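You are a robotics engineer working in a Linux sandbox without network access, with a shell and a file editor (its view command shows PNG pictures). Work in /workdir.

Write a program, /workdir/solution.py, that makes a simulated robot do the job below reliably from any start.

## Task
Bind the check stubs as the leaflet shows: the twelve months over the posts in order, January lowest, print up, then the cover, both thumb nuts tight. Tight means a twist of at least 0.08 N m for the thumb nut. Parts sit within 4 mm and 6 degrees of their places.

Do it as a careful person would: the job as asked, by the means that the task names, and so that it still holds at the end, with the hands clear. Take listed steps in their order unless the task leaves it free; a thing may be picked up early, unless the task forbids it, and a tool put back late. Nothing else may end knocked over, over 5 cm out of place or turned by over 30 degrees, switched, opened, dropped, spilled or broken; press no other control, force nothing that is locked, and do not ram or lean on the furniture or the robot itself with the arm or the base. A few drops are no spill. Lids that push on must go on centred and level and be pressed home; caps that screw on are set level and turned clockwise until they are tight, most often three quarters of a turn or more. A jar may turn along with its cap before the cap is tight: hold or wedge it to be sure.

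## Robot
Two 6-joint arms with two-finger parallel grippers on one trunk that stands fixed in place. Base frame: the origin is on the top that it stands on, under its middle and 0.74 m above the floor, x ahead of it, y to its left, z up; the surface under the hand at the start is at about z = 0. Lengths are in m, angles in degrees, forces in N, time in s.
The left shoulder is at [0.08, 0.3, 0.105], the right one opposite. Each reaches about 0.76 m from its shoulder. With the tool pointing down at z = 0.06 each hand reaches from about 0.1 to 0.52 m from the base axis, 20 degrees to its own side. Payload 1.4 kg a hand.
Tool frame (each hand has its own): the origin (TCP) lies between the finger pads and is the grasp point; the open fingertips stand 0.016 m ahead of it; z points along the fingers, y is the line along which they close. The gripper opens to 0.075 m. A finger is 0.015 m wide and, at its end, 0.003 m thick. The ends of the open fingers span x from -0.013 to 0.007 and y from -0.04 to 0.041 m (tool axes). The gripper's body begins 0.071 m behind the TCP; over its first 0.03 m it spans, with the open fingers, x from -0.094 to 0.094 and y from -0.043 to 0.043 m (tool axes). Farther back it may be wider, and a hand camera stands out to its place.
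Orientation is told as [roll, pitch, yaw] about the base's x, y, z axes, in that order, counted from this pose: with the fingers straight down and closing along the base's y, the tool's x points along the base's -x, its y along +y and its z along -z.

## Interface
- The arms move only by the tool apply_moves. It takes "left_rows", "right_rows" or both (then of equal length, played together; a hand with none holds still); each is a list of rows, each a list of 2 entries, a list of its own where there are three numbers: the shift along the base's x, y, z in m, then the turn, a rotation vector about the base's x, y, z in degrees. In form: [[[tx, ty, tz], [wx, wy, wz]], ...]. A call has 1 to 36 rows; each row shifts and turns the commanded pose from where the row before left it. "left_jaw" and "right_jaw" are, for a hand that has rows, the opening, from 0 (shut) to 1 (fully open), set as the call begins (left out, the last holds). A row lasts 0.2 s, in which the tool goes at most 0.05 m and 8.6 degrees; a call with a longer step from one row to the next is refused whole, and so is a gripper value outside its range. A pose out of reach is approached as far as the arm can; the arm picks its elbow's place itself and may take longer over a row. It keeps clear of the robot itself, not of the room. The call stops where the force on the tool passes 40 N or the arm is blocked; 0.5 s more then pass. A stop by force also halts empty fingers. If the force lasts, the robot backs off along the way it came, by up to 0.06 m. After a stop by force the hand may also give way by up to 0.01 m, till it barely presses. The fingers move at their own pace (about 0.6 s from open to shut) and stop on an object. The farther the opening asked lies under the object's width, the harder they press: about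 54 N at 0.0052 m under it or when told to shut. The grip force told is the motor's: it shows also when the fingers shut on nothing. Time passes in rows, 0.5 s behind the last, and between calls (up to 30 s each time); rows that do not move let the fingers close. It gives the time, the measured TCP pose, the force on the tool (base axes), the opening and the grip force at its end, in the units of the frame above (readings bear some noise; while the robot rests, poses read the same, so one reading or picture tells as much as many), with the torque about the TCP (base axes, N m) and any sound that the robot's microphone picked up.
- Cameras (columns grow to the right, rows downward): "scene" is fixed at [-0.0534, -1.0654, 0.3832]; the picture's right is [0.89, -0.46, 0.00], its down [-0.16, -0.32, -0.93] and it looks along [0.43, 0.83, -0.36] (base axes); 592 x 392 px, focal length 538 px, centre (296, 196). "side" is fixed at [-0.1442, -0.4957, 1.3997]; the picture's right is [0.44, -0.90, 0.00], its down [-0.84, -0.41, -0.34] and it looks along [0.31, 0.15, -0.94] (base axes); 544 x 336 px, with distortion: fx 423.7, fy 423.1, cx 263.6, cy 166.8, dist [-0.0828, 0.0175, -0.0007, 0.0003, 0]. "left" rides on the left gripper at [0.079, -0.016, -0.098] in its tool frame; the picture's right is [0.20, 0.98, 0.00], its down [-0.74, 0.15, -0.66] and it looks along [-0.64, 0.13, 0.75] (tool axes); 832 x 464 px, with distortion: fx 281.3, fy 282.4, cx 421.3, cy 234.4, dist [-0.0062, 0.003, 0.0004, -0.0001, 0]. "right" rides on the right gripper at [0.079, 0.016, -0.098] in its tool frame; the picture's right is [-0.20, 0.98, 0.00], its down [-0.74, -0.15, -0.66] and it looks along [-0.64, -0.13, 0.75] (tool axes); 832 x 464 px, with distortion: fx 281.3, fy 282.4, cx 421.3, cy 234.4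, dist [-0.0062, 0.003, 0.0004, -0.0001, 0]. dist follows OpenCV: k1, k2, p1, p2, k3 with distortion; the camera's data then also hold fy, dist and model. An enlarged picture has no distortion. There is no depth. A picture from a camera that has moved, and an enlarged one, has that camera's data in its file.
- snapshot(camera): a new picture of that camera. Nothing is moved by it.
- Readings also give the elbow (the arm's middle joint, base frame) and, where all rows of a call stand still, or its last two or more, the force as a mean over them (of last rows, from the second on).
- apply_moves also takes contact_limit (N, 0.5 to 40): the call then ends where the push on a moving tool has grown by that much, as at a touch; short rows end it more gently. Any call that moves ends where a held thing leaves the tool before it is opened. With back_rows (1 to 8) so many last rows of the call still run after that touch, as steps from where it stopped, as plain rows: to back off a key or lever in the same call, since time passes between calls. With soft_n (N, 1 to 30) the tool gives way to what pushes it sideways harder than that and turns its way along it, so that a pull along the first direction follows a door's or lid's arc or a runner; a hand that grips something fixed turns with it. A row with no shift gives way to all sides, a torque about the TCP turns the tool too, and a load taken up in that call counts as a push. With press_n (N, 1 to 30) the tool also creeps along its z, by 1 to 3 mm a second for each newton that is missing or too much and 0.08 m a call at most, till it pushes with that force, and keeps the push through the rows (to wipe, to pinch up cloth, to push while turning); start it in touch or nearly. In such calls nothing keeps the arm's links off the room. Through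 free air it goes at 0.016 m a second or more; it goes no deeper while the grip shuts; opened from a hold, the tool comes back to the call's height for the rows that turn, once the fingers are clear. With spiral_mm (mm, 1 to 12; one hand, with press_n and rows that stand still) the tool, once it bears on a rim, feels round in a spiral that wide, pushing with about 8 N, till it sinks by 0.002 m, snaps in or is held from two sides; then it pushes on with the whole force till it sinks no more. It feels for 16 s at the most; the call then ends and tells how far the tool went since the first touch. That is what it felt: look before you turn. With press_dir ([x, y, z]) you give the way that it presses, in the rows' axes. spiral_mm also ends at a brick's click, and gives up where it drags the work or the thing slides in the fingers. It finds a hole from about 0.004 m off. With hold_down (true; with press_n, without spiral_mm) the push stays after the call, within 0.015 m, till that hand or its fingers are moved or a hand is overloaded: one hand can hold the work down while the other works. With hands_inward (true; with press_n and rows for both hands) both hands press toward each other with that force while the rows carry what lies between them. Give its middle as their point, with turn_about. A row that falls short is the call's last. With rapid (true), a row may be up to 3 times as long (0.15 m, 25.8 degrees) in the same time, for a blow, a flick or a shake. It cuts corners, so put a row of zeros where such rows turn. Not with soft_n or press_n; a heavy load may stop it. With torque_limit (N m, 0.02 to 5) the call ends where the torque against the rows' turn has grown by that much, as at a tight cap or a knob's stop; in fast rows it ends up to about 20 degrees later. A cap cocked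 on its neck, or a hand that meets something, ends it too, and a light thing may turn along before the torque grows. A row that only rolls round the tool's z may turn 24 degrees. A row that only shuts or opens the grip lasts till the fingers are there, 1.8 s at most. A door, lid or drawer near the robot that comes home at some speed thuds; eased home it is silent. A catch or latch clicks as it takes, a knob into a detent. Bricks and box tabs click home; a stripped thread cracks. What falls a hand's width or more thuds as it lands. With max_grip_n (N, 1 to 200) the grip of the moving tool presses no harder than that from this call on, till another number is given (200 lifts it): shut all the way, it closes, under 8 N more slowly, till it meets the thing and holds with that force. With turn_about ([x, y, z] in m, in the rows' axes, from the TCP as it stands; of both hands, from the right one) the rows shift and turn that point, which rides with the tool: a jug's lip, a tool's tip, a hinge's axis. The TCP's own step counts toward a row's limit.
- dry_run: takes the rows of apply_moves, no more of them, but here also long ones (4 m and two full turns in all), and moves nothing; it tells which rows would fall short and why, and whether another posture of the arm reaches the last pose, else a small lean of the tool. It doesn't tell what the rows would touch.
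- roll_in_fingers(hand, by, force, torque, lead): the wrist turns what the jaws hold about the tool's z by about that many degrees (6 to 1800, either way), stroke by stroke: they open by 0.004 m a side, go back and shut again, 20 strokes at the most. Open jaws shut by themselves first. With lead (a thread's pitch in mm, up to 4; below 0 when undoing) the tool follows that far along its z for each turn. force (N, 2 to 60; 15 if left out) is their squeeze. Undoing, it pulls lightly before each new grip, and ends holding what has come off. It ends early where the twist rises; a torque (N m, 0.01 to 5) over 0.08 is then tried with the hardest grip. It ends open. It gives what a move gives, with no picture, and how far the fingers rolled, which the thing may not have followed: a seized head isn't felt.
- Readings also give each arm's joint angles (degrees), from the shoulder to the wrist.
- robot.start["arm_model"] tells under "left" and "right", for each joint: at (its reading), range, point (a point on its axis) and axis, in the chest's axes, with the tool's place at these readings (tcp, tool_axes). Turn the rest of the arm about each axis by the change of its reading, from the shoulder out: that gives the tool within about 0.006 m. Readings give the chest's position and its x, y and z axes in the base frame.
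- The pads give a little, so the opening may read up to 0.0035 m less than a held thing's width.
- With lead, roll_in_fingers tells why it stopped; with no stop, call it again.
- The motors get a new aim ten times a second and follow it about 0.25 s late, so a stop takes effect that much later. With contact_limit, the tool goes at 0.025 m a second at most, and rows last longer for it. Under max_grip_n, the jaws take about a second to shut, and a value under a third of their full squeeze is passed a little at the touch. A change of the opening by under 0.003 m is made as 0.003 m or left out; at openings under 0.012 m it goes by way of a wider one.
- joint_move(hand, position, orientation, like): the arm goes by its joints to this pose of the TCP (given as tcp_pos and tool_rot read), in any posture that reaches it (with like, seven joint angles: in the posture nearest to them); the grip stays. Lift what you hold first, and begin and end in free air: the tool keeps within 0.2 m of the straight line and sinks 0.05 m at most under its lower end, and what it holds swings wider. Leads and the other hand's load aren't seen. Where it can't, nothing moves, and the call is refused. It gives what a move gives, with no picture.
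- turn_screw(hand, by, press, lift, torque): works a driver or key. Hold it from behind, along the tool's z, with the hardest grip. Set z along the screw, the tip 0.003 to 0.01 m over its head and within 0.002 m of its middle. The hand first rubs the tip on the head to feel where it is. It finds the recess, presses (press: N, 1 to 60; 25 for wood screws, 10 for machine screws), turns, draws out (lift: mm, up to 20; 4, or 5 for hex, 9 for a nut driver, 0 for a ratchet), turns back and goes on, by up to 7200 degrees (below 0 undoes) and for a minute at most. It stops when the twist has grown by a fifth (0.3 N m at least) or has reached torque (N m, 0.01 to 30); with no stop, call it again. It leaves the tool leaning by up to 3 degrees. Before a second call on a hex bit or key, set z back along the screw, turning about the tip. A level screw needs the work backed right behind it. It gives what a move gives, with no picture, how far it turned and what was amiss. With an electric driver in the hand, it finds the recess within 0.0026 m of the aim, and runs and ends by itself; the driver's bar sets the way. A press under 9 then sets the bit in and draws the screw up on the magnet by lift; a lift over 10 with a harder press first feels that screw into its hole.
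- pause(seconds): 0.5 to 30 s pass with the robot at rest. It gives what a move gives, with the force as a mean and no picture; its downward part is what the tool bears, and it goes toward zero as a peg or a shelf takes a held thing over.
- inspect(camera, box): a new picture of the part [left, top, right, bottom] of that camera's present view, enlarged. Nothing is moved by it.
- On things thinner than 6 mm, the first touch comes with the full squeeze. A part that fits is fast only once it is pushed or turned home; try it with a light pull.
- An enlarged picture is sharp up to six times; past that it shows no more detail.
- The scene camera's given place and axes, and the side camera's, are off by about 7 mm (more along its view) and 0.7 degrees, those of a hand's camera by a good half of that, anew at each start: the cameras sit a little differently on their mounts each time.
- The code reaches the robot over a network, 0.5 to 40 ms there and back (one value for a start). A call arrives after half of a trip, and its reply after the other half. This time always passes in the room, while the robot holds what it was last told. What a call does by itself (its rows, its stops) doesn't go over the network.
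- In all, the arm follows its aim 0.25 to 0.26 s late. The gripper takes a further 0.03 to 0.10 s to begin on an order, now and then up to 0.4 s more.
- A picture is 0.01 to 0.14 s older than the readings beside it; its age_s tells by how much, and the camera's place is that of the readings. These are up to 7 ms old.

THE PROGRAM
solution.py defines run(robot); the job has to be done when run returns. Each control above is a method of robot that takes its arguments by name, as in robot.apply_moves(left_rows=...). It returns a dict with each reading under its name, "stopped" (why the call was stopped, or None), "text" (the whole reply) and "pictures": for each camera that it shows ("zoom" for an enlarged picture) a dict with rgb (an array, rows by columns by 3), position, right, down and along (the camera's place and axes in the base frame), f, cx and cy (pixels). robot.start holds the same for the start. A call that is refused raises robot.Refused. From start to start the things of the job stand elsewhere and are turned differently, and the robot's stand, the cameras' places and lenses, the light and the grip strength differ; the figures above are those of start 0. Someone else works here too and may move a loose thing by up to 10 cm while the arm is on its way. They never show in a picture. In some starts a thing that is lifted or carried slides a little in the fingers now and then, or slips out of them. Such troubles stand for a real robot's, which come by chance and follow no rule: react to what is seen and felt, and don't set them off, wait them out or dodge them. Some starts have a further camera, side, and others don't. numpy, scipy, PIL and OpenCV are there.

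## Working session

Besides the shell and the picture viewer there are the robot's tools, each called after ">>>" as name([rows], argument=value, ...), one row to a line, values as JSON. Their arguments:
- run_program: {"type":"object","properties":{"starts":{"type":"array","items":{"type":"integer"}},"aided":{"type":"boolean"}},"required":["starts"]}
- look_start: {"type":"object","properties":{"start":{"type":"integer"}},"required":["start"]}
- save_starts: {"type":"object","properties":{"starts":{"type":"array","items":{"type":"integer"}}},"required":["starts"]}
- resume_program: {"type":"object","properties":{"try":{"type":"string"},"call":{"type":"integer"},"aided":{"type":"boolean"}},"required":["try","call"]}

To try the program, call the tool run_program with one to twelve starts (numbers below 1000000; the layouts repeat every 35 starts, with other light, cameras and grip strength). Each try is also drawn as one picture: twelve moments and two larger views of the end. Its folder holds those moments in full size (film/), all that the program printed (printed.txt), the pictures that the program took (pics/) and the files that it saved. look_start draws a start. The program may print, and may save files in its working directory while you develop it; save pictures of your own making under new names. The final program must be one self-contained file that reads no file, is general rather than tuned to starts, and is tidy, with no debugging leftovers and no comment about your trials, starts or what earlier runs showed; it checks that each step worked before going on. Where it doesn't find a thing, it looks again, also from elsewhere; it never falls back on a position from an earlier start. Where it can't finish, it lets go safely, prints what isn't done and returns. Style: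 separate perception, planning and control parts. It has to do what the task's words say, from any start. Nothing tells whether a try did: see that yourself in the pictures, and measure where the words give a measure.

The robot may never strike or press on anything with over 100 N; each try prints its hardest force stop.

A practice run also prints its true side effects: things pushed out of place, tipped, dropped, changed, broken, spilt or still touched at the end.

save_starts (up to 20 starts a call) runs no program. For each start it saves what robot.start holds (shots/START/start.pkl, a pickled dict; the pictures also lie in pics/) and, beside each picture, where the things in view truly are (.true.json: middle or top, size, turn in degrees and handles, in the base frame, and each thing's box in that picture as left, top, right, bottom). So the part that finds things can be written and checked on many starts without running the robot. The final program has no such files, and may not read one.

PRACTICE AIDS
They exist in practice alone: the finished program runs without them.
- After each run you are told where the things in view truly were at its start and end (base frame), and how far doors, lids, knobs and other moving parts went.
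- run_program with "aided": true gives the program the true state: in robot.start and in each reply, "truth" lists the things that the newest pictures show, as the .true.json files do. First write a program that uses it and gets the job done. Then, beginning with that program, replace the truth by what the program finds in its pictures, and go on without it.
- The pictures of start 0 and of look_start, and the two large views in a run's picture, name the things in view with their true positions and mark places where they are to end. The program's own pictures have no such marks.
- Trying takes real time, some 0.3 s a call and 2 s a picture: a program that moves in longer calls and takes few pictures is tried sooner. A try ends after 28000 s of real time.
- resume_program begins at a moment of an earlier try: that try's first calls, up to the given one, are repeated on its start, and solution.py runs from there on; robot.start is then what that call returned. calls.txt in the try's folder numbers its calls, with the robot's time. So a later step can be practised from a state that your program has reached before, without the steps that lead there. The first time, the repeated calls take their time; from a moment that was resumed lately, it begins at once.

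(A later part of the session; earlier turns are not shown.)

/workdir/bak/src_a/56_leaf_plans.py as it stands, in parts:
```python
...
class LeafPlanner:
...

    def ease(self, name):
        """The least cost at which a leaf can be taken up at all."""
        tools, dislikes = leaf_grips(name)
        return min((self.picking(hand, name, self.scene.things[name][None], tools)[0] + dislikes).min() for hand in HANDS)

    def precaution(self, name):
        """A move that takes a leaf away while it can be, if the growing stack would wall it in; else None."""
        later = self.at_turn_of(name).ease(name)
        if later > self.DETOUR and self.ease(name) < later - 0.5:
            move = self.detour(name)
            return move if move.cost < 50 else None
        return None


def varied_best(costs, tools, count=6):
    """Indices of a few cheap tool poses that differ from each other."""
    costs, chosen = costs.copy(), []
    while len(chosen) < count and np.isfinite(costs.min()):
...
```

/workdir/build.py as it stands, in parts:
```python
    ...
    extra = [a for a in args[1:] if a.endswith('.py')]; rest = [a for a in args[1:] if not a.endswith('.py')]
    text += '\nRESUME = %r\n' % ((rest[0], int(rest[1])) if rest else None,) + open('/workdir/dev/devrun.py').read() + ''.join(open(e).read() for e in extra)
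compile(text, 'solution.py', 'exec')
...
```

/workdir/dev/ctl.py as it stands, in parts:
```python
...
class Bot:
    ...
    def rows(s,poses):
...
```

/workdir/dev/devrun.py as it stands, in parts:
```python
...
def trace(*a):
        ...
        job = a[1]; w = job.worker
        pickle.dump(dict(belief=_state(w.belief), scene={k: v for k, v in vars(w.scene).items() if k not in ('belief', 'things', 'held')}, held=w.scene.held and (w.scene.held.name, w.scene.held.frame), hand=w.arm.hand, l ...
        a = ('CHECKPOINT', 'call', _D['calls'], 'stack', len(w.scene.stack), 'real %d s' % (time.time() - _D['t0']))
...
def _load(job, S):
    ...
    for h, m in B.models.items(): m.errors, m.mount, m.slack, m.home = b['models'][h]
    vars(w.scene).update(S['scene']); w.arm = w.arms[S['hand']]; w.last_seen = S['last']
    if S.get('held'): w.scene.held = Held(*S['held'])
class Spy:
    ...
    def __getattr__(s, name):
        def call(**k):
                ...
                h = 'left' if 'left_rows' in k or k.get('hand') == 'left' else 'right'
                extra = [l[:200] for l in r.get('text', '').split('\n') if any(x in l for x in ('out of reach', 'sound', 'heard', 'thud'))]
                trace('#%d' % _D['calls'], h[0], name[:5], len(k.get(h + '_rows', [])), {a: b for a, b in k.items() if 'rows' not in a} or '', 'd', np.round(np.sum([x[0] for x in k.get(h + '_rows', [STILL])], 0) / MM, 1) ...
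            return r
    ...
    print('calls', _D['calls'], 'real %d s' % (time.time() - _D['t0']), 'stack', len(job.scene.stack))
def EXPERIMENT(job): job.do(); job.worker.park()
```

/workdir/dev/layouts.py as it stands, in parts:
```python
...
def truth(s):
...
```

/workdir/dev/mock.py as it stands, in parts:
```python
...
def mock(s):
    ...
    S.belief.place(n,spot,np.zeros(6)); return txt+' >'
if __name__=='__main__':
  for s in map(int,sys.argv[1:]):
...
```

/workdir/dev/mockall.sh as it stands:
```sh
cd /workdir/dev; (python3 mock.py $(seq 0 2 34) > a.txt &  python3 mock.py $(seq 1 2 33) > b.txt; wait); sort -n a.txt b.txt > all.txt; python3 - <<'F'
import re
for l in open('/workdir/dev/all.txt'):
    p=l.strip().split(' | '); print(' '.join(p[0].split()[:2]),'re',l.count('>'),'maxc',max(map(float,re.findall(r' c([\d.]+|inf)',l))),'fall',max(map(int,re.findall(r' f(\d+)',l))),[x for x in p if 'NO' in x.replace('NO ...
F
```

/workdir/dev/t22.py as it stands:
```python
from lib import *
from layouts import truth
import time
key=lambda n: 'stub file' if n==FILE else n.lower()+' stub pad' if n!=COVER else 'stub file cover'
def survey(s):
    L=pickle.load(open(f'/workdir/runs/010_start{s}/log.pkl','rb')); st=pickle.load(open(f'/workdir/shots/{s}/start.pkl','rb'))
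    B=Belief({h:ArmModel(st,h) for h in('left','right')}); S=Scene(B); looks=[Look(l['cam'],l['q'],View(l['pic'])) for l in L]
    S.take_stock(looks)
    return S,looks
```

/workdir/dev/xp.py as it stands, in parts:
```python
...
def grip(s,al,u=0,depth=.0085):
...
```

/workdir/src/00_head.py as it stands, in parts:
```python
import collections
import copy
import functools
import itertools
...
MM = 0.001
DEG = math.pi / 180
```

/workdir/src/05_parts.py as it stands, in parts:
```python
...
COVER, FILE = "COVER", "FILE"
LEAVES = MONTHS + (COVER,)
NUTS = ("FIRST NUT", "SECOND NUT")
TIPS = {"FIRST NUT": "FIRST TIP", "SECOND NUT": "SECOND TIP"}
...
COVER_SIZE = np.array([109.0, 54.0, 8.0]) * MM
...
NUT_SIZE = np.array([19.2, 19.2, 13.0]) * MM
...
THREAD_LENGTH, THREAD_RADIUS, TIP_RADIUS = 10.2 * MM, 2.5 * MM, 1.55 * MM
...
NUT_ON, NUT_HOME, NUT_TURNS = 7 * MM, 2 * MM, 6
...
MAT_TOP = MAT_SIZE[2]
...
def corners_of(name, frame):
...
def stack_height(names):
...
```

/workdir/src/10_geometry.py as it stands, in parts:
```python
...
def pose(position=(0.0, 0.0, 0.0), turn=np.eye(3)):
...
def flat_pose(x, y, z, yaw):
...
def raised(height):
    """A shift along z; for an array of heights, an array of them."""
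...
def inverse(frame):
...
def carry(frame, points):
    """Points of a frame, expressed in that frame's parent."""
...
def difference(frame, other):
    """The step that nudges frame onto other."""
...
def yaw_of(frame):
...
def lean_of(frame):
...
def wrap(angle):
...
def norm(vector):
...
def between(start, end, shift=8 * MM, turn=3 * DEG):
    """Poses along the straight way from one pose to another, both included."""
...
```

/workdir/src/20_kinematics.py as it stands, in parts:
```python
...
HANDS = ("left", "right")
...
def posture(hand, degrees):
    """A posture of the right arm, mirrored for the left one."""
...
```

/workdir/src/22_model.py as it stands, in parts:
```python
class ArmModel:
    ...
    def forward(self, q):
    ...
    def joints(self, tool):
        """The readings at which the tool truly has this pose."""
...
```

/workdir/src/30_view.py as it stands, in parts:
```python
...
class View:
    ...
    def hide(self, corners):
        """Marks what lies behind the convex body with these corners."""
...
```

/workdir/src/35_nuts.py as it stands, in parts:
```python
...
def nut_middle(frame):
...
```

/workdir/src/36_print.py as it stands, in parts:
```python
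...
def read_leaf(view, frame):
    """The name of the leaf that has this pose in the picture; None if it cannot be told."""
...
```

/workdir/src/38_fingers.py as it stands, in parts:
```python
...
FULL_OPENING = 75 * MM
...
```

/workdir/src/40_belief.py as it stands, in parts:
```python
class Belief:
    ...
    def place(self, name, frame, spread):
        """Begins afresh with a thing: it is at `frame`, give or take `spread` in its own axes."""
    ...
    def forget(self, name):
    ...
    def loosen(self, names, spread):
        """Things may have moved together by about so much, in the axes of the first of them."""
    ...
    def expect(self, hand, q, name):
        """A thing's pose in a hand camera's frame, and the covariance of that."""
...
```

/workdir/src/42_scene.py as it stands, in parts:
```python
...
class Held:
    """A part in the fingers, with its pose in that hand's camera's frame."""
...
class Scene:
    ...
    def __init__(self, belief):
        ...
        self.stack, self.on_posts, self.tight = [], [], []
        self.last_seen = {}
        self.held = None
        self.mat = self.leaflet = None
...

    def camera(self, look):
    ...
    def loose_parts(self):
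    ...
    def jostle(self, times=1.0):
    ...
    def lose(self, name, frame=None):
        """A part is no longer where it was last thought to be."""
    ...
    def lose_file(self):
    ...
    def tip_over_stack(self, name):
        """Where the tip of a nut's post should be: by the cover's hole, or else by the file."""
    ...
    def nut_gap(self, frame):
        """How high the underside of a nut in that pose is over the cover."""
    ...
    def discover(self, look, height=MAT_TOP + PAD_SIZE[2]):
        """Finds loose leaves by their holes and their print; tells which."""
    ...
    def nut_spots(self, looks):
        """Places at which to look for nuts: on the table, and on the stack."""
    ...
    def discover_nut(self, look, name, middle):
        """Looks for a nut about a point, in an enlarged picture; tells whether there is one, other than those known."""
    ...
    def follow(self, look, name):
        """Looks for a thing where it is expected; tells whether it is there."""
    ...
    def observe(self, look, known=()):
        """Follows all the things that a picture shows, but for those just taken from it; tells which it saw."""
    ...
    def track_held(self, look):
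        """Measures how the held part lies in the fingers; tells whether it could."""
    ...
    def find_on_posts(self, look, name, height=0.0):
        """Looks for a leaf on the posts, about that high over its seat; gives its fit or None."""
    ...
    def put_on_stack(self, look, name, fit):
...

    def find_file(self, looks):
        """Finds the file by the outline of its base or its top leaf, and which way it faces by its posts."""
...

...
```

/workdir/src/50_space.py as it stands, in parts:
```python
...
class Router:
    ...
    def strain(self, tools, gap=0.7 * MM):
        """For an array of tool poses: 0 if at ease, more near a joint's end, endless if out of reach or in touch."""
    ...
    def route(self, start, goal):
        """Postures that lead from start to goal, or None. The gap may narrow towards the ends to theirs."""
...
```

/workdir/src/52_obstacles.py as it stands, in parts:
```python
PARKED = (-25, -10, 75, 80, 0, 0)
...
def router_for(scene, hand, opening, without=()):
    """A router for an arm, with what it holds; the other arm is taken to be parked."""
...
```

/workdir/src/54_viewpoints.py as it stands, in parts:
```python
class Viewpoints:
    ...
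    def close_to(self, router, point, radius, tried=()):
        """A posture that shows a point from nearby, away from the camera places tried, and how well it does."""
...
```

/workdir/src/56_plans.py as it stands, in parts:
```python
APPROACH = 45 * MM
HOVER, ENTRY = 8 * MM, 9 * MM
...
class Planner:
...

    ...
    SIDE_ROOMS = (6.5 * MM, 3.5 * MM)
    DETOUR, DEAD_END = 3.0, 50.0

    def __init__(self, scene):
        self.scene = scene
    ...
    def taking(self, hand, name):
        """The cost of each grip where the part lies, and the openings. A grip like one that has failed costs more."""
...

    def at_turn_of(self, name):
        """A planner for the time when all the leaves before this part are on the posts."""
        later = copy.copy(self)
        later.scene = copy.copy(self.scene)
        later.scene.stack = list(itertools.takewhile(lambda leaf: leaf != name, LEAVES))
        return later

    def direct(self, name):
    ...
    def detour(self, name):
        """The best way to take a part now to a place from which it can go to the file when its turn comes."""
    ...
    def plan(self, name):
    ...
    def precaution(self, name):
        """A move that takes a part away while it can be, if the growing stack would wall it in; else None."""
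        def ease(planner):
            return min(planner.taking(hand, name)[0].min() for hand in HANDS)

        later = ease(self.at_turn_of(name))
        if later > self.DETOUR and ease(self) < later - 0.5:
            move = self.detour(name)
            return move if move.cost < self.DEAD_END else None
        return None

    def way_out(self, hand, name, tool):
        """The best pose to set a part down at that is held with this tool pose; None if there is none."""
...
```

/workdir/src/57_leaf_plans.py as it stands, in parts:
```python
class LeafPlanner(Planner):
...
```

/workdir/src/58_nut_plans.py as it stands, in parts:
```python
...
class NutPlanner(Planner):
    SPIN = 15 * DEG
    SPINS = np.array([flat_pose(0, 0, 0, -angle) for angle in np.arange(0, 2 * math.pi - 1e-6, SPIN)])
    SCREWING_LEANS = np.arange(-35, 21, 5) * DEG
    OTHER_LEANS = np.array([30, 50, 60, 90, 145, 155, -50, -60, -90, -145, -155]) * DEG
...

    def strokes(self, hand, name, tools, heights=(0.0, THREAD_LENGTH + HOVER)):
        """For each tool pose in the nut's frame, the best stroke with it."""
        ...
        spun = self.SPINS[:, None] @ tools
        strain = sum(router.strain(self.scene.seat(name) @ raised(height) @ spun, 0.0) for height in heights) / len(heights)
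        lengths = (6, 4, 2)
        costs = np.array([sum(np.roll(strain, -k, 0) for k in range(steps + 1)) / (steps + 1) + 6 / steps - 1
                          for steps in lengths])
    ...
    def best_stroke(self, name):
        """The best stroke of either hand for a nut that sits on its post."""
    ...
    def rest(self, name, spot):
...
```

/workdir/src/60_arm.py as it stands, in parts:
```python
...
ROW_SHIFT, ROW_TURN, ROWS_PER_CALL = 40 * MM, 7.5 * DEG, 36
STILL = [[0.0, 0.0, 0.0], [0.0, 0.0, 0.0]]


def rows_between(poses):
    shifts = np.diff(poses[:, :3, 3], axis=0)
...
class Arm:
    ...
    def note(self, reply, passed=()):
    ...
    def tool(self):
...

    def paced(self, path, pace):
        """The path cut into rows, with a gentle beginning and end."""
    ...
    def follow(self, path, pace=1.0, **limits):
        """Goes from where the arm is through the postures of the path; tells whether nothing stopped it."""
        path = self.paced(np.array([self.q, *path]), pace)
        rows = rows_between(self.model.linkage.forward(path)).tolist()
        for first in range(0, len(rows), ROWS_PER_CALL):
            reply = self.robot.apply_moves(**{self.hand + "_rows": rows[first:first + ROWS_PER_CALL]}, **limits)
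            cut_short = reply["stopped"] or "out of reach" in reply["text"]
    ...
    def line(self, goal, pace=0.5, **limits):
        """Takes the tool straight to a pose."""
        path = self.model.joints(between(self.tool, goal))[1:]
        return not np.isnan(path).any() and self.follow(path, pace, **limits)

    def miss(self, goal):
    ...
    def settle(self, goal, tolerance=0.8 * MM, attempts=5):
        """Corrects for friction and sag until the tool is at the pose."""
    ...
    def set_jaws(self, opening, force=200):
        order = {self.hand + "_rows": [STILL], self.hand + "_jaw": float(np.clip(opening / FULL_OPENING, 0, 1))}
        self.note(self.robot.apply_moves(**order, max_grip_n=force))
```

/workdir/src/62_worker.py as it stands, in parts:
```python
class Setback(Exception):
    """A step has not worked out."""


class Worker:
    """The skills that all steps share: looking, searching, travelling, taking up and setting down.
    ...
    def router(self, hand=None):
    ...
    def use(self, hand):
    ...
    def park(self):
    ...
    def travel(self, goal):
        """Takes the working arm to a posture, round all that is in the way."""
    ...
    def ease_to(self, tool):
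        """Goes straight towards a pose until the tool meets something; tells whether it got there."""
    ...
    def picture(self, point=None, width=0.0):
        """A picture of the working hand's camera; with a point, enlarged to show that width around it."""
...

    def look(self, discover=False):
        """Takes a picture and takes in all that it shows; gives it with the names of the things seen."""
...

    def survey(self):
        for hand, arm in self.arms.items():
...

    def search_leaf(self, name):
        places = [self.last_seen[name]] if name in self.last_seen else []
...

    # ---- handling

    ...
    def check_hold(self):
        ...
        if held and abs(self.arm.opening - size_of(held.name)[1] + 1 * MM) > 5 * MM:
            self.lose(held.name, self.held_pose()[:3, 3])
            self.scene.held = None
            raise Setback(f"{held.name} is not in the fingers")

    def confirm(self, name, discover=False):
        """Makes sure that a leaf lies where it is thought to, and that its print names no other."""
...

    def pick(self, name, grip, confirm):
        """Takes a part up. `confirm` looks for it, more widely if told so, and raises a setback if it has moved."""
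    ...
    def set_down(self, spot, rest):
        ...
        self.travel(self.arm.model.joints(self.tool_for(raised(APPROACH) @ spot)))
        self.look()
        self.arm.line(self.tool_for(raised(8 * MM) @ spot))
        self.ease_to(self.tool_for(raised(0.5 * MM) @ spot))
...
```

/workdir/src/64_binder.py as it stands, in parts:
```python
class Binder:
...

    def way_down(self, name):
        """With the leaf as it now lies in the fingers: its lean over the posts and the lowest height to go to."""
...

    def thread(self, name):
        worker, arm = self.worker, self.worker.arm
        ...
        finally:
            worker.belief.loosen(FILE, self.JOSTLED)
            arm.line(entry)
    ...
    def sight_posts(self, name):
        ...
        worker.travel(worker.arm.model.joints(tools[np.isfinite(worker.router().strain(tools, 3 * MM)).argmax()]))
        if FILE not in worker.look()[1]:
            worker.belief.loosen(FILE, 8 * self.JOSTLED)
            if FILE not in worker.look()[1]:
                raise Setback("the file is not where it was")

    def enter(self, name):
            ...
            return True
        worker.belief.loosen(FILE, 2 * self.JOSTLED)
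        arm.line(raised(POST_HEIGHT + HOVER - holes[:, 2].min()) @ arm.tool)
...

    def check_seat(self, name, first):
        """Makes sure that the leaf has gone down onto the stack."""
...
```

```bash
cd /workdir && python3 - <<'F'
def sub(path, old, new, count=1):
    s = open(path).read(); assert s.count(old) >= 1, (path, old); open(path, 'w').write(s.replace(old, new, count))
P = 'src/56_plans.py'
sub(P, '''    def at_turn_of(self, name):
        """A planner for the time when all the leaves before this part are on the posts."""
        later = copy.copy(self)
        later.scene = copy.copy(self.scene)
        later.scene.stack = list(itertools.takewhile(lambda leaf: leaf != name, LEAVES))
        return later
''', '''    def ease(self, name):
        return min(self.taking(hand, name)[0].min() for hand in HANDS)

    def without(self, names):
        """A planner for the table without these parts."""
        planner = copy.copy(self)
        planner.scene = copy.copy(self.scene)
        planner.scene.things = {name: frame for name, frame in self.scene.things.items() if name not in names}
        return planner

    def at_turn_of(self, name):
        """A planner for the time when all the leaves before this part are on the posts."""
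        stack = list(itertools.takewhile(lambda leaf: leaf != name, LEAVES))
        later = self.without(set(stack) - set(self.scene.stack))
        later.scene.stack = stack
        return later
''')
sub(P, '''        def ease(planner):
            return min(planner.taking(hand, name)[0].min() for hand in HANDS)

        later = ease(self.at_turn_of(name))
        if later > self.DETOUR and ease(self) < later - 0.5:
            move = self.detour(name)
            return move if move.cost < self.DEAD_END else None
        return None
''', '''        if math.dist(self.scene.things[name][:2, 3], self.scene.things[FILE][:2, 3]) > self.REACH_OF_STACK:
            return None
        later = self.at_turn_of(name).ease(name)
        if later > self.DETOUR and self.ease(name) < later - 0.5:
            move = self.detour(name)
            return move if move.cost < self.DEAD_END else None
        return None

    def hindrances(self, name):
        """The loose parts that keep the fingers from this one, the worst first."""
        apart = {other: math.dist(self.scene.things[other][:3, 3], self.scene.things[name][:3, 3])
                 for other in self.scene.loose_parts() if other != name}
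        near = [other for other in apart if apart[other] < COVER_SIZE[0] + 10 * MM]
        if np.isinf(self.without(near).ease(name)):
            return []
        return sorted(near, key=lambda other: (self.without([other]).ease(name), apart[other]))
''')
sub(P, '''    DETOUR, DEAD_END = 3.0, 50.0
''', '''    DETOUR, DEAD_END = 3.0, 50.0
    REACH_OF_STACK = 0.3
''')
N = 'src/58_nut_plans.py'
sub(N, '''    SPIN = 15 * DEG
''', '''    SPIN = 15 * DEG
    OVERHEAD = THREAD_LENGTH + 14 * MM
''')
sub(N, 'def strokes(self, hand, name, tools, heights=(0.0, THREAD_LENGTH + HOVER)):', 'def strokes(self, hand, name, tools):')
sub(N, '''        strain = sum(router.strain(self.scene.seat(name) @ raised(height) @ spun, 0.0) for height in heights) / len(heights)
        lengths = (6, 4, 2)
''', '''        strain = sum(router.strain(self.scene.seat(name) @ raised(height) @ spun, 0.0) / 2 for height in (NUT_HOME, self.OVERHEAD))
        lengths = (12, 10, 8, 6, 4, 2)
''')
sub(N, '6 / steps - 1', '6 / steps - 0.5')

A = 'src/60_arm.py'
sub(A, '''def rows_between''', '''class Setback(Exception):
    """A step has not worked out."""


def rows_between''')
sub(A, '''    def paced(self''', '''    def send(self, rows, **options):
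        try:
            return self.robot.apply_moves(**{self.hand + "_rows": rows}, **options)
        except self.robot.Refused as refusal:
            raise Setback(f"a move was refused: {refusal}") from refusal

    def paced(self''')
sub(A, '''        path = self.paced(np.array([self.q, *path]), pace)
''', '''        if np.isnan(path).any():
            return False
        path = self.paced(np.array([self.q, *path]), pace)
''')
sub(A, '''self.robot.apply_moves(**{self.hand + "_rows": rows[first:first + ROWS_PER_CALL]}, **limits)''', '''self.send(rows[first:first + ROWS_PER_CALL], **limits)''')
sub(A, '''        path = self.model.joints(between(self.tool, goal))[1:]
        return not np.isnan(path).any() and self.follow(path, pace, **limits)
''', '''        return self.follow(self.model.joints(between(self.tool, goal))[1:], pace, **limits)

    def swing(self, axis, angle, **limits):
        """Turns the tool clockwise about the z axis of a frame."""
        turned = np.array([flat_pose(0, 0, 0, -share * angle) for share in np.linspace(0, 1, 25)[1:]])
        return self.follow(self.model.joints(axis @ turned @ inverse(axis) @ self.tool), **limits)

    def press(self, force, **options):
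        """Lets the tool sink until it bears down with that force."""
        self.note(self.send([STILL] * 10, press_n=force, press_dir=DOWN, **options))
''')
sub(A, '''STILL = [[0.0, 0.0, 0.0], [0.0, 0.0, 0.0]]
''', '''STILL = [[0.0, 0.0, 0.0], [0.0, 0.0, 0.0]]
DOWN = [0.0, 0.0, -1.0]
''')
sub(A, '''        order = {self.hand + "_rows": [STILL], self.hand + "_jaw": float(np.clip(opening / FULL_OPENING, 0, 1))}
        self.note(self.robot.apply_moves(**order, max_grip_n=force))''', '''        jaw = {self.hand + "_jaw": float(np.clip(opening / FULL_OPENING, 0, 1))}
        self.note(self.send([STILL], max_grip_n=force, **jaw))''')

W = 'src/62_worker.py'
sub(W, '''class Setback(Exception):
    """A step has not worked out."""


''', '')
sub(W, '''        self.last_seen = {}
''', '')
s = open(W).read()
a, b = s.index('    def look(self'), s.index('    def survey')
s = s[:a] + '''    def close_up(self, frame):
        return self.picture(nut_middle(frame), self.CLOSE_UP)

    def look(self, discover=False, strict=True):
        """Takes a picture and takes in all that it shows; gives it with the names of the things seen."""
        look, held = self.picture(), self.scene.held
        if held:
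            if not self.scene.track_held(self.close_up(self.held_pose()) if held.name in NUTS else look) and strict:
                raise Setback(f"cannot see how {held.name} lies in the fingers")
            look.view.hide(corners_of(held.name, held.frame))
        seen = self.scene.observe(look, self.scene.discover(look) if discover else ())
        trace("saw", *sorted(name[:3] for name in seen))
        return look, seen

    def free_hands(self):
        """The hands that may go looking, the working one first: it alone while it holds something."""
        return [self.arm.hand] + [hand for hand in HANDS if hand != self.arm.hand and not self.scene.held]

    def visit(self, hand, goal):
        """Goes to a viewpoint; tells whether there was a way."""
        self.use(hand)
        if self.router().route(self.arm.q, goal) is None:
            return False
        self.travel(goal)
        return True

    def sweep(self, count):
        """Goes with either hand in turn through postures that show the table, and pauses at each."""
        for hand in self.free_hands():
            for goal in list(self.viewpoints[hand].sweep(self.router(hand), count)):
                if self.visit(hand, goal):
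                    yield

    def look_around(self, point, radius, count):
        """Goes to so many different postures that show a point from nearby, and pauses at each."""
        tried = []
        for _ in range(count):
            options = {hand: self.viewpoints[hand].close_to(self.router(hand), point, radius, tried) for hand in self.free_hands()}
            hand = max(options, key=lambda hand: options[hand][1] * (1.5 if hand == self.arm.hand else 1))
            model, goal = self.arms[hand].model, options[hand][0]
            tried.append((model.forward(goal) @ model.mount)[:3, 3])
            if self.visit(hand, goal):
                yield

    def look_back(self, name, count):
        """Goes to postures that show the surroundings of the place where a thing was last seen."""
        if name in self.scene.last_seen:
            yield from self.look_around(np.r_[self.scene.last_seen[name][:2, 3], MAT_TOP + 10 * MM], 0.1, count)

''' + s[b:]
a, b = s.index('    def search_leaf'), s.index('    # ---- handling')
s = s[:a] + '''    def search_file(self):
        looks = []
        for _ in itertools.chain(self.look_back(FILE, 4), self.sweep(5)):
            looks.append(self.look(strict=False)[0])
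            if len(looks) > 1 and self.scene.find_file(looks[-6:]):
                return
        raise Setback("the file was not found")

''' + s[b:]
a, b = s.index('    def confirm'), s.index('    def pick')
s = s[:a] + s[b:]
open(W, 'w').write(s)
sub(W, '''            self.lose(held.name, self.held_pose()[:3, 3])
''', '''            self.scene.lose(held.name, self.held_pose())
''')
sub(W, '''        self.look()
        self.arm.line(self.tool_for(raised(8 * MM) @ spot))''', '''        self.look(strict=False)
        self.arm.line(self.tool_for(raised(12 * MM) @ spot))''')
F
cat > src/63_courier.py <<'F'
class Courier:
    """Brings parts to the file. For each kind of part there is one that adds `search`, `confirm` and `deliver`."""

    def __init__(self, worker, planner):
        self.worker, self.scene, self.planner = worker, worker.scene, planner

    def carry_out(self, name, move):
        trace("MOVE", name, move.cost, move.grip.hand, move.grip.tool[:3, 2], move.grip.tool[:3, 3] / MM, move.grip.opening, move.spot is not None and move.spot[:3, 3])
        self.planner.failed.append((move.grip.hand, self.scene.things[name] @ move.grip.tool))
        self.worker.pick(name, move.grip, self.confirm)
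        self.worker.look()
        if move.spot is None:
            self.deliver(name)
        else:
            self.worker.set_down(move.spot, self.planner.rest(name, move.spot))
        self.planner.failed.pop()

    def put_aside(self, name):
        """Sets the held part down on a free spot."""
        spot = self.planner.way_out(self.worker.arm.hand, name, self.worker.tool_for(np.eye(4)))
        if spot is None:
            raise Setback(f"no place found to set {name} down")
        self.worker.set_down(spot, self.planner.rest(name, spot))

    def sight_file(self, part):
        """Looks for a part of the file, a little farther off if need be; the file counts as lost if it isn't seen."""
        for times in (8, 0):
            if part in self.worker.look()[1]:
                return
            self.scene.jostle(times)
        self.scene.lose_file()
        raise Setback("the file is not where it was")
F
python3 - <<'F'
def sub(path, old, new, count=1):
    s = open(path).read(); assert s.count(old) >= 1, (path, old); open(path, 'w').write(s.replace(old, new, count))
B = '/workdir/src/64_binder.py'
s = open(B).read()
a = s.index('    def way_down')
s = '''class Binder(Courier):
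    """Puts the leaves over the posts."""
    STANDOFFS = (-42 * MM, -30 * MM, 72 * MM, 0.0)

    def __init__(self, worker):
        super().__init__(worker, LeafPlanner(worker.scene))

    def search(self, name):
        """Looks for a leaf on the table and, as it may have dropped over the posts, on the stack."""
        for _ in itertools.chain(self.worker.look_back(name, 2), self.worker.sweep(9)):
            look = self.worker.picture()
            if self.seated(look, name):
                return
            if name in self.scene.observe(look, self.scene.discover(look)):
                return
        raise Setback(f"{name} was not found")

    def confirm(self, name, widely=False):
        """Makes sure that a leaf lies where it is thought to, and that its print names no other."""
        was = self.scene.things[name]
        look, seen = self.worker.look(widely)
        if name not in seen or read_leaf(look.view, self.scene.belief.expect(look.hand, look.q, name)[0]) not in (name, None):
            self.scene.lose(name, was)
            raise Setback(f"{name} is not where it was")
        step = difference(was, self.scene.things[name])
        if norm(step[:3]) > 8 * MM or norm(step[3:]) > 5 * DEG:
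            raise Setback(f"{name} has moved")

''' + s[a:]
open(B, 'w').write(s)
sub(B, 'def thread(self, name):', 'def deliver(self, name):')
sub(B, 'worker.belief.loosen(FILE, self.JOSTLED)', 'self.scene.jostle()')
sub(B, 'worker.belief.loosen(FILE, 2 * self.JOSTLED)', 'self.scene.jostle(2)')
sub(B, '''        if FILE not in worker.look()[1]:
            worker.belief.loosen(FILE, 8 * self.JOSTLED)
            if FILE not in worker.look()[1]:
                raise Setback("the file is not where it was")
''', '''        self.sight_file(FILE)
''')
s = open(B).read()
a = s.index('    def check_seat')
s = s[:a] + '''    def seated(self, look, name):
        """Whether a picture shows the leaf lying on the stack; if so, it counts as bound."""
        fit = self.scene.find_on_posts(look, name)
        miss = fit and difference(self.scene.seat(name), self.scene.camera(look) @ fit.frame)
        if not fit or norm(miss[:3]) > 4 * MM or norm(miss[3:]) > 4 * DEG:
            return False
        self.scene.put_on_stack(look, name, fit)
        return True

    def check_seat(self, name, first):
        """Makes sure that the leaf has gone down onto the stack."""
        seat = self.scene.seat(name)
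        later = (self.worker.picture() for _ in self.worker.look_around(seat[:3, 3], 65 * MM, 3))
        if not any(self.seated(look, name) for look in itertools.chain([first], later)):
            self.scene.lose(name, seat)
            raise Setback(f"{name} is not seen on the stack")
'''
open(B, 'w').write(s)
F
cat > src/66_fastener.py <<'F'
class Fastener(Courier):
    """Sets the nuts on the posts and screws them tight."""
    ROOM = 6 * MM
    TURNING_GRIP, TWIST = 32.0, 0.15
    UNSIGHTED = np.r_[np.full(3, 1.2 * MM), np.full(3, 0.05 * DEG)]
    TURNED = np.r_[np.full(3, 0.6 * MM), 0.5 * DEG, 0.5 * DEG, 0.0]

    def __init__(self, worker):
        super().__init__(worker, NutPlanner(worker.scene))

    # ---- finding

    def examine(self, looks):
        """Looks closely at the brassy spots in these pictures until no nut is missing."""
        for spot in self.scene.nut_spots(looks):
            missing = [name for name in NUTS if name not in self.scene.things]
            if not missing:
                return
            for _ in self.worker.look_around(spot, 25 * MM, 3):
                self.worker.look(discover=True)
                if self.scene.discover_nut(self.worker.picture(spot, Worker.CLOSE_UP), missing[0], spot):
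                    break

    def search(self, name):
        for postures in (self.worker.look_back(name, 3), self.worker.sweep(7)):
            looks = [self.worker.look(discover=True)[0] for _ in postures]
            if looks:
                self.examine(looks)
            if name in self.scene.things:
                return
        raise Setback(f"{name} was not found")

    def confirm(self, name, widely=False):
        """Makes sure that a nut lies where it is thought to."""
        if widely:
            self.worker.look(discover=True)
        was = self.scene.things[name]
        self.scene.belief.loosen([name], self.TURNED)
        look = self.worker.close_up(was)
        if self.scene.follow(look, name):
            return
        if not self.scene.discover_nut(look, name, nut_middle(was)):
            self.scene.lose(name)
        raise Setback(f"{name} is not where it was")

    # ---- setting a nut on its post

    def stroke_as_held(self, name):
        (stroke,) = self.planner.strokes(self.worker.arm.hand, name, self.worker.tool_for(np.eye(4))[None])
        if np.isinf(stroke.cost):
            raise Setback(f"{name} cannot be set on its post as it is held")
        return stroke

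    def deliver(self, name):
        worker, arm = self.worker, self.worker.arm
        for spiral in (3, 4, 5):
            stroke = self.stroke_as_held(name)
            spin = stroke.tool @ inverse(worker.tool_for(np.eye(4)))
            self.sight_tip(name, spin, min(stroke.angle, 90 * DEG))
            try:
                if self.sink(name, spin, spiral):
                    arm.swing(self.axis(worker.held_pose()), min(stroke.angle, 90 * DEG), press_n=2, press_dir=DOWN)
                    self.scene.put_on_post(*worker.let_go(self.ROOM))
                    return
            finally:
                self.scene.jostle(2)
                arm.line(raised(NutPlanner.OVERHEAD - NUT_ON) @ arm.tool)
        raise Setback(f"{name} did not go onto its post")

    def carrying(self, name, spin, height, angle=0.0):
        """The tool's pose that holds the nut that high over its seat, and turned by that angle."""
        return self.worker.tool_for(self.scene.seat(name) @ flat_pose(0, 0, height, -angle) @ spin)

    def sight_tip(self, name, spin, angle):
        """Holds the nut over its post, and measures the post's tip from two sides."""
        worker, scene, tip = self.worker, self.scene, TIPS[name]
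        scene.belief.forget(tip)
        for turned in (angle, 0.0):
            worker.travel(worker.arm.model.joints(self.carrying(name, spin, NutPlanner.OVERHEAD, turned)))
            self.sight_file(COVER)
            if tip not in scene.things:
                scene.belief.place(tip, scene.tip_over_stack(name), self.UNSIGHTED)
            look = worker.picture(scene.things[tip][:3, 3], 40 * MM)
            look.view.hide(corners_of(name, scene.held.frame))
            scene.follow(look, tip)

    def sink(self, name, spin, spiral):
        """Lowers the nut onto the tip and feels for its bore; tells whether it has sunk to the thread."""
        worker, arm = self.worker, self.worker.arm
        arm.line(self.carrying(name, spin, THREAD_LENGTH + 4 * MM))
        worker.look()
        arm.settle(self.carrying(name, spin, THREAD_LENGTH + 2 * MM), 0.7 * MM, 5)
        for seeking in ({}, {"spiral_mm": spiral}):
            arm.press(5, **seeking)
            worker.check_hold()
            self.scene.jostle()
            worker.look()
            off = carry(inverse(self.scene.seat(name)) @ worker.held_pose(), -Z * NUT_SIZE[2]) + Z * NUT_SIZE[2]
            trace("NOTE", "pressed", seeking, off / MM, lean_of(worker.held_pose()) / DEG)
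            if norm(off[:2]) > 5 * MM:
                return False
            if off[2] < (NUT_ON + THREAD_LENGTH) / 2:
                return True
        return False

    # ---- screwing

    def axis(self, frame):
        """An upright frame in a nut's top, turned as the file is."""
        return pose(frame[:3, 3], self.scene.things[FILE][:3, :3])

    def watch(self, name):
        """Measures a nut on its post anew; gives its height over the cover."""
        self.scene.jostle()
        self.sight_file(COVER)
        self.confirm(name)
        return self.scene.nut_gap(self.scene.things[name])

    def screw(self, name):
        """Turns a nut stroke by stroke until it is down and has twice in a row withstood the twist."""
        def first_pose(height=0.0):
            return raised(height) @ self.axis(self.scene.things[name]) @ stroke.tool

        stroke = self.planner.best_stroke(name)
        if np.isinf(stroke.cost):
            raise Setback(f"no way found to turn {name}")
        trace("NOTE", "stroke", stroke.hand, stroke.tool[:3, 2], stroke.angle / DEG, stroke.cost)
        arm = self.worker.use(stroke.hand)
        arm.set_jaws(NUT_SIZE[0] + 2 * self.ROOM)
        self.worker.travel(arm.model.joints(first_pose(NutPlanner.OVERHEAD - NUT_ON)))
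        self.watch(name)
        try:
            self.worker.ease_to(first_pose())
            withstood, unwatched = 0, 0.0
            for count in range(math.ceil((NUT_TURNS + 2) * 2 * math.pi / stroke.angle)):
                arm.settle(first_pose(), 1.2 * MM, 3)
                angle, stiff = self.turn(name, stroke.angle, pressing=count == 0)
                withstood, unwatched = stiff * (withstood + 1), unwatched + angle
                if withstood > 1 or unwatched > 1.9 * math.pi:
                    gap, unwatched = self.watch(name), 0.0
                    trace("NOTE", "screwing", count, angle / DEG, withstood, gap / MM, yaw_of(self.scene.things[COVER]) / DEG)
                    if withstood > 1 and gap < (NUT_ON + NUT_HOME) / 2:
                        return self.scene.tight.append(name)
                if withstood > 3:
                    raise Setback(f"{name} is stuck on its thread")
            raise Setback(f"{name} has not come tight")
        finally:
            arm.line(raised(NutPlanner.OVERHEAD - NUT_HOME) @ arm.tool)

    def turn(self, name, angle, pressing):
        """One stroke, and back with open fingers; gives the angle turned and whether the twist ended it."""
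        arm, axis = self.worker.arm, self.axis(self.scene.things[name])
        start = arm.tool
        arm.set_jaws(0, self.TURNING_GRIP)
        try:
            if abs(arm.opening - NUT_SIZE[0] + 1 * MM) > 3 * MM:
                raise Setback(f"the fingers have missed {name}")
            arm.swing(axis, angle, torque_limit=self.TWIST, **({"press_n": 2, "press_dir": DOWN} if pressing else {}))
            stiff = "torque" in (arm.reply["stopped"] or "")
        finally:
            arm.set_jaws(NUT_SIZE[0] + 2 * self.ROOM)
        turned = angle / 2 - wrap(yaw_of(arm.tool @ inverse(start)) + angle / 2)
        arm.swing(axis, -turned)
        return turned, stiff
F
cat > src/80_job.py <<'F'
class Job:
    """The steps of the leaflet in their order, each tried again after a setback."""
    SETBACKS, STEPS = 10, 30

    def __init__(self, robot):
        self.worker = Worker(robot)
        self.scene = self.worker.scene
        self.binder, self.fastener = Binder(self.worker), Fastener(self.worker)

    def courier(self, name):
        return self.fastener if name in NUTS else self.binder

    def undone(self):
        return [name for name in LEAVES + NUTS if name not in self.scene.stack + self.scene.tight]

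    def do(self):
        if self.scene.mat is None:
            self.take_stock()
        for name in self.undone():
            self.see_through(name)

    def take_stock(self):
        looks = self.worker.survey()
        with contextlib.suppress(Setback):
            self.fastener.examine(looks)

    def see_through(self, name):
        setbacks = []
        for _ in range(self.STEPS):
            trace("CHECKPOINT", self)
            try:
                self.step(name)
            except Setback as setback:
                trace("SETBACK", setback)
                setbacks.append(setback)
                if len(setbacks) == self.SETBACKS:
                    raise
            if name not in self.undone():
                return
        raise Setback(f"no headway is made with {name}")

    def step(self, name):
        """Does the next thing that brings a part nearer to its place."""
        scene = self.scene
        if FILE not in scene.things:
            self.worker.search_file()
        elif scene.held:
            self.courier(scene.held.name).put_aside(scene.held.name)
        elif name not in scene.things:
            self.courier(name).search(name)
        elif name in scene.on_posts:
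            self.fastener.screw(name)
        else:
            part, move = self.next_move(name)
            self.courier(part).carry_out(part, move)

    def next_move(self, name):
        """The part to move next, and how: one that would get walled in, the wanted one, or one that is in its way."""
        for part in self.scene.loose_parts():
            move = part != name and self.courier(part).planner.precaution(part)
            if move:
                return part, move
        move = self.courier(name).planner.plan(name)
        if move.grip:
            return name, move
        for part in self.courier(name).planner.hindrances(name):
            move = self.courier(part).planner.detour(part)
            if move.grip:
                return part, move
        self.scene.lose(name)
        raise Setback(f"no grip found for {name}")

    def stand_clear(self):
        """Lets go of what is held and parks the arm."""
        for _ in range(3):
            with contextlib.suppress(Setback):
                if self.scene.held:
                    self.courier(self.scene.held.name).put_aside(self.scene.held.name)
                return self.worker.park()


def run(robot):
    job = Job(robot)
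    try:
        job.do()
    except Setback as setback:
        print(f"Giving up, as {setback}. Not done: {', '.join(job.undone()).lower()}.")
    job.stand_clear()
F
python3 - <<'F'
def sub(path, old, new, count=1):
    s = open(path).read(); assert s.count(old) >= 1, (path, old); open(path, 'w').write(s.replace(old, new, count))
sub('/workdir/src/00_head.py', 'import copy\n', 'import contextlib\nimport copy\n')
sub('/workdir/src/42_scene.py', '''    def find_file(self''', '''    def put_on_post(self, name, frame):
        self.on_posts.append(name)
        self.belief.place(name, pose(frame[:3, 3], self.things[FILE][:3, :3]), self.SET_DOWN)

    def find_file(self''')
D = '/workdir/dev/devrun.py'
sub(D, ", hand=w.arm.hand, last=w.last_seen)", ", hand=w.arm.hand)")
sub(D, "; w.last_seen = S['last']", "")
sub(D, "def EXPERIMENT(job): job.do(); job.worker.park()", """def EXPERIMENT(job):
    try: job.do()
    except Setback as e: print('GAVE UP', e, job.undone())
    job.stand_clear()""")
F
cd dev && python3 - <<'F'
from layouts import truth
import itertools, math
for s in range(35):
    T=truth(s); pads={k:t for k,t in T.items() if 'pad' in k or 'cover' in k}
    print(s,len(pads),[(k[:3],t['tilt'],t['foot_top_z']) for k,t in pads.items() if t.get('tilt',0)>0], 'file',T['stub file']['centre'][:2],T['stub file']['yaw'])
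F
```

```text
0 13 [('jun', 8, [0.0, 0.021]), ('jul', 7, [0.0, 0.02]), ('oct', 6, [0.0, 0.021])] file [0.27, -0.295] -90.0
1 13 [('feb', 3, [0.0, 0.017])] file [0.32, -0.045] -90.0
2 13 [('jul', 6, [0.0, 0.021])] file [0.32, -0.145] -90.0
3 13 [] file [0.269, -0.097] -89.0
4 13 [('feb', 7, [0.0, 0.019]), ('jul', 5, [0.0, 0.017])] file [0.32, -0.095] -90.0
5 13 [('may', 4, [0.0, 0.017])] file [0.32, 0.155] -90.0
6 13 [] file [0.32, -0.145] -90.0
7 13 [('jun', 10, [0.0, 0.02]), ('jul', 5, [0.0, 0.019]), ('oct', 6, [0.0, 0.022])] file [0.32, -0.095] -90.0
8 13 [('feb', 5, [0.0, 0.02]), ('may', 6, [0.0, 0.021]), ('jul', 7, [0.0, 0.019]), ('oct', 5, [0.0, 0.019])] file [0.32, -0.045] -90.0
9 13 [('may', 5, [0.0, 0.02]), ('jul', 7, [0.0, 0.019])] file [0.32, -0.045] -90.0
10 13 [('jul', 5, [0.0, 0.019])] file [0.31, -0.096] -90.0
11 13 [('jul', 5, [0.0, 0.019])] file [0.32, 0.155] -90.0
12 13 [('may', 5, [0.0, 0.019])] file [0.316, -0.097] -91.0
13 13 [] file [0.32, -0.095] -90.0
14 13 [('jul', 12, [0.0, 0.021])] file [0.32, -0.045] -90.0
15 13 [] file [0.283, 0.18] 176.0
16 13 [('jul', 4, [0.0, 0.018])] file [0.278, 0.2] -97.0
17 13 [('jun', 5, [0.0, 0.021]), ('jul', 4, [0.0, 0.018])] file [0.274, 0.205] -93.0
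18 13 [('may', 5, [0.0, 0.019])] file [0.32, -0.045] -90.0
19 13 [('jul', 4, [0.0, 0.018])] file [0.32, -0.145] -90.0
20 13 [('oct', 9, [0.0, 0.02])] file [0.27, -0.095] -90.0
21 13 [('feb', 4, [0.0, 0.018])] file [0.297, -0.143] 149.0
22 13 [] file [0.32, 0.155] -90.0
23 13 [('feb', 5, [0.0, 0.019]), ('jul', 5, [0.0, 0.021])] file [0.32, 0.155] -90.0
24 13 [('feb', 3, [0.0, 0.017])] file [0.32, -0.245] -90.0
25 13 [('feb', 4, [0.0, 0.018]), ('jul', 6, [0.0, 0.02])] file [0.32, -0.095] -90.0
26 13 [('feb', 4, [0.0, 0.018]), ('jun', 6, [0.0, 0.022]), ('jul', 7, [0.0, 0.021])] file [0.32, -0.045] -90.0
27 13 [] file [0.332, -0.033] -86.0
28 13 [] file [0.32, -0.095] -90.0
29 13 [('jun', 6, [0.0, 0.022]), ('jul', 4, [0.0, 0.019])] file [0.32, -0.045] -90.0
30 13 [('jul', 7, [0.0, 0.017]), ('oct', 5, [0.0, 0.021])] file [0.32, -0.045] -90.0
31 13 [('jul', 5, [0.0, 0.016]), ('oct', 5, [0.0, 0.02])] file [0.32, 0.155] -90.0
32 13 [] file [0.32, -0.145] -90.0
33 13 [] file [0.32, -0.145] -90.0
34 13 [('feb', 6, [0.0, 0.017])] file [0.32, -0.145] -90.0
```

```bash
cd /workdir && python3 - <<'F'
s=open('dev/mock.py').read()
a=s.index("if __name__")
s=s[:a]+'''def act_nut(S,P,n,mv):
    g,spot=mv.grip,mv.spot; m=S.belief.models[g.hand]; a=m.joints(raised(APPROACH)@S.things[n]@g.tool); txt=''
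    if router_for(S,g.hand,g.opening).route(posture(g.hand,PARKED),a) is None: txt+=' NOROUTE1'
    S.belief.forget(n); S.held=Held(n,inverse(g.tool@m.mount))
    if spot is None: st,=P.strokes(g.hand,n,g.tool[None]); b=m.joints(S.seat(n)@raised(P.OVERHEAD)@st.tool)
    else: b=m.joints(raised(APPROACH)@spot@g.tool)
    if router_for(S,g.hand,.018).route(a,b) is None: txt+=' NOROUTE2'
    S.held=None; txt+=' %s l%d'%(g.hand[0],round(math.degrees(math.atan2(-g.tool[2,0],-g.tool[2,2]))))
    if spot is not None: S.belief.place(n,P.rest(n,spot),np.zeros(6)); return txt+' >'
    S.put_on_post(n,S.seat(n)@raised(NUT_HOME)); b=P.best_stroke(n)
    return txt+' c%.1f m%d S%s%d/%d c%.1f'%(mv.cost,round(st.angle/DEG),b.hand[0],round(math.degrees(math.atan2(-b.tool[2,0],-b.tool[2,2]))),round(b.angle/DEG),b.cost)
def shifted(S): pass
if __name__=='__main__':
  for s in map(int,sys.argv[1:]):
    S,st=mock(s); PL,PN=LeafPlanner(S),NutPlanner(S); out=[]; t=time.time()
    of=lambda n:(PN,act_nut) if n in NUTS else (PL,act)
    for n in LEAVES+NUTS:
        for o in S.loose_parts():
            mv=o!=n and of(o)[0].precaution(o)
            if mv: out.append('EARLY '+o[:3]+of(o)[1](S,of(o)[0],o,mv))
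        txt=n[:3]; P,A=of(n)
        for k in range(3):
            mv=P.plan(n)
            if mv.grip is None: txt+=' NONE'; break
            txt+=A(S,P,n,mv)
            if mv.spot is None: break
        if n in LEAVES: S.stack.append(n)
        if n==COVER: S.belief.place(COVER,S.things[FILE]@raised(stack_height(S.stack)),np.zeros(6))
        out.append(txt)
    print(s,'%.0fs'%(time.time()-t),' | '.join(out),flush=True)
'''
open('dev/mock.py','w').write(s)
s=open('dev/mockall.sh').read()
s=s.replace("or 'EARLY' in x])","or 'EARLY' in x], p[-2:])")
open('dev/mockall.sh','w').write(s)
F
cd dev && time bash mockall.sh
```

```text
0 6s re 1 maxc 3.7 fall 62 [] ['FIR r l-30 > r l15 c0.6 m120 Sr15/120 c0.4', 'SEC r l20 c0.7 m120 Sr20/120 c0.4']
1 9s re 2 maxc 2.6 fall 55 ['1 9s EARLY COV r-1 a-15 u-10 >'] ['FIR r l25 c0.9 m120 Sr25/120 c0.4', 'SEC r l15 c0.8 m90 Sr15/90 c0.6']
2 7s re 1 maxc 1.9 fall 74 [] ['FIR r l20 c0.7 m120 Sr20/120 c0.3', 'SEC r l15 c0.6 m120 Sr15/120 c0.4']
3 9s re 2 maxc 1.1 fall 62 [] ['FIR r l35 c1.1 m120 Sr15/120 c0.4', 'SEC r l15 c0.5 m120 Sr15/120 c0.4']
4 7s re 1 maxc 2.4 fall 55 [] ['FIR r l25 c0.8 m120 Sr25/120 c0.3', 'SEC r l15 c0.6 m120 Sr15/120 c0.4']
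5 6s re 0 maxc 2.2 fall 62 [] ['FIR l l15 c0.6 m120 Sl15/120 c0.4', 'SEC l l15 c0.6 m120 Sl15/120 c0.4']
6 6s re 0 maxc 1.9 fall 62 [] ['FIR r l20 c0.7 m120 Sr20/120 c0.3', 'SEC r l15 c0.6 m120 Sr15/120 c0.4']
7 7s re 1 maxc 0.8 fall 55 [] ['FIR r l25 c0.8 m120 Sr25/120 c0.3', 'SEC r l15 c0.6 m120 Sr15/120 c0.4']
8 9s re 3 maxc 1.4 fall 55 ['8 9s EARLY COV r+1 a-20 u37 >'] ['FIR r l35 c1.1 m120 Sr25/120 c0.4', 'SEC r l15 c0.8 m90 Sr15/90 c0.6']
9 7s re 1 maxc 2.1 fall 60 [] ['FIR r l25 c0.9 m120 Sr25/120 c0.4', 'SEC r l15 c0.8 m90 Sr15/90 c0.6']
10 8s re 1 maxc 1.8 fall 55 [] ['FIR r l20 c0.7 m120 Sr20/120 c0.4', 'SEC r l10 c0.9 m90 Sr15/120 c0.4']
11 7s re 1 maxc 2.9 fall 60 ['11 7s EARLY COV l+1 a-5 u26 >'] ['FIR l l15 c0.6 m120 Sl15/120 c0.4', 'SEC l l15 c0.6 m120 Sl15/120 c0.4']
12 6s re 0 maxc 2.1 fall 55 [] ['FIR r l20 c0.7 m120 Sr20/120 c0.4', 'SEC r l15 c0.6 m120 Sr15/120 c0.4']
13 6s re 0 maxc 1.4 fall 60 [] ['FIR r l25 c0.8 m120 Sr25/120 c0.3', 'SEC r l10 c1.0 m90 Sr15/120 c0.4']
14 9s re 2 maxc 0.9 fall 55 [] ['FIR r l25 c0.9 m120 Sr25/120 c0.4', 'SEC r l15 c0.8 m90 Sr15/90 c0.6']
15 12s re 6 maxc 1.0 fall 55 [] ['FIR l l15 c0.6 m120 Sl15/120 c0.4', 'SEC l l15 c0.6 m120 Sl15/120 c0.4']
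16 6s re 0 maxc 2.8 fall 55 [] ['FIR l l35 c1.1 m120 Sl15/120 c0.4', 'SEC l l15 c0.6 m120 Sl15/120 c0.4']
17 9s re 2 maxc 1.8 fall 55 ['17 9s EARLY OCT l+1 a20 u32 >', 'EARLY FIR l l-5 >'] ['FIR l l15 c0.6 m120 Sl15/120 c0.4', 'SEC l l15 c0.5 m120 Sl15/120 c0.4']
18 8s re 2 maxc 0.9 fall 55 [] ['FIR l l-5 > r l25 c0.9 m120 Sr25/120 c0.4', 'SEC r l15 c0.8 m90 Sr15/90 c0.6']
19 10s re 3 maxc 2.8 fall 74 [] ['FIR r l-5 > r l20 c0.7 m120 Sr20/120 c0.3', 'SEC r l10 c0.8 m90 Sr15/120 c0.4']
20 9s re 2 maxc 0.6 fall 62 [] ['FIR r l15 c0.6 m120 Sr15/120 c0.4', 'SEC r l15 c0.6 m120 Sr15/120 c0.4']
21 7s re 1 maxc 2.0 fall 62 [] ['FIR r l5 > r l15 c0.5 m120 Sr15/120 c0.4', 'SEC r l15 c0.5 m120 Sr15/120 c0.4']
22 6s re 0 maxc 2.8 fall 62 [] ['FIR l l15 c0.6 m120 Sl15/120 c0.4', 'SEC l l15 c0.6 m120 Sl15/120 c0.4']
23 6s re 0 maxc 1.8 fall 55 [] ['FIR l l15 c0.6 m120 Sl15/120 c0.4', 'SEC l l15 c0.6 m120 Sl15/120 c0.4']
24 5s re 0 maxc 3.4 fall 80 [] ['FIR r l15 c0.5 m120 Sr15/120 c0.4', 'SEC r l10 c0.8 m90 Sr15/120 c0.4']
25 7s re 1 maxc 0.8 fall 60 [] ['FIR r l25 c0.8 m120 Sr25/120 c0.3', 'SEC r l0 > r l15 c0.6 m120 Sr15/120 c0.4']
26 7s re 2 maxc 0.9 fall 60 [] ['FIR r l25 c0.9 m120 Sr25/120 c0.4', 'SEC r l15 c0.8 m90 Sr15/90 c0.6']
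27 5s re 0 maxc 3.9 fall 55 [] ['FIR r l30 c1.0 m120 Sr30/120 c0.3', 'SEC r l25 c0.8 m120 Sr25/120 c0.3']
28 7s re 1 maxc 0.8 fall 55 [] ['FIR r l25 c0.8 m120 Sr25/120 c0.3', 'SEC r l15 c0.6 m120 Sr15/120 c0.4']
29 8s re 2 maxc 1.1 fall 60 [] ['FIR r l35 c1.1 m120 Sr25/120 c0.4', 'SEC r l15 c0.8 m90 Sr15/90 c0.6']
30 6s re 1 maxc 0.9 fall 55 [] ['FIR r l30 c0.9 m120 Sr25/120 c0.4', 'SEC r l15 c0.8 m90 Sr15/90 c0.6']
31 6s re 1 maxc 1.0 fall 62 [] ['FIR l l15 c0.6 m120 Sl15/120 c0.4', 'SEC l l15 c0.6 m120 Sl15/120 c0.4']
32 6s re 1 maxc 1.9 fall 74 [] ['FIR r l5 > r l20 c0.7 m120 Sr20/120 c0.3', 'SEC r l35 c1.1 m120 Sr15/120 c0.4']
33 8s re 2 maxc 1.9 fall 74 [] ['FIR r l20 c0.7 m120 Sr20/120 c0.3', 'SEC r l15 c0.6 m120 Sr15/120 c0.4']
34 8s re 2 maxc 3.2 fall 74 [] ['FIR r l20 c0.7 m120 Sr20/120 c0.3', 'SEC r l15 c0.6 m120 Sr15/120 c0.4']
real	2m10.268s
user	4m9.510s
sys	0m5.691s
```

```bash
cd /workdir && sed -i "s/'heard', 'thud')/'heard', 'thud', 'crack', 'click')/" dev/devrun.py && cat > dev/x6.py <<'F'

def EXPERIMENT(job):
    try: job.do()
    except Setback as e: print('GAVE UP', e, job.undone()); return job.stand_clear()
    trace('CHECKPOINT', job)
    for twist in (0.3, 0.6):
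        Fastener.TURNING_GRIP, Fastener.TWIST, globals()['NUT_TURNS'] = 200, twist, -1.2
        trace('NOTE', 'twist', twist)
        try: job.fastener.screw(NUTS[1])
        except Setback as e: trace('SETBACK', e)
    job.stand_clear()
F
python3 build.py dev dev/x6.py; python3 -m pyflakes solution.py 2>/dev/null | head; (while true; do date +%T; free -m | sed -n 2p; uptime; sleep 240; done > /tmp/mon.txt 2>&1 &) 
```

```text
2726 lines
```

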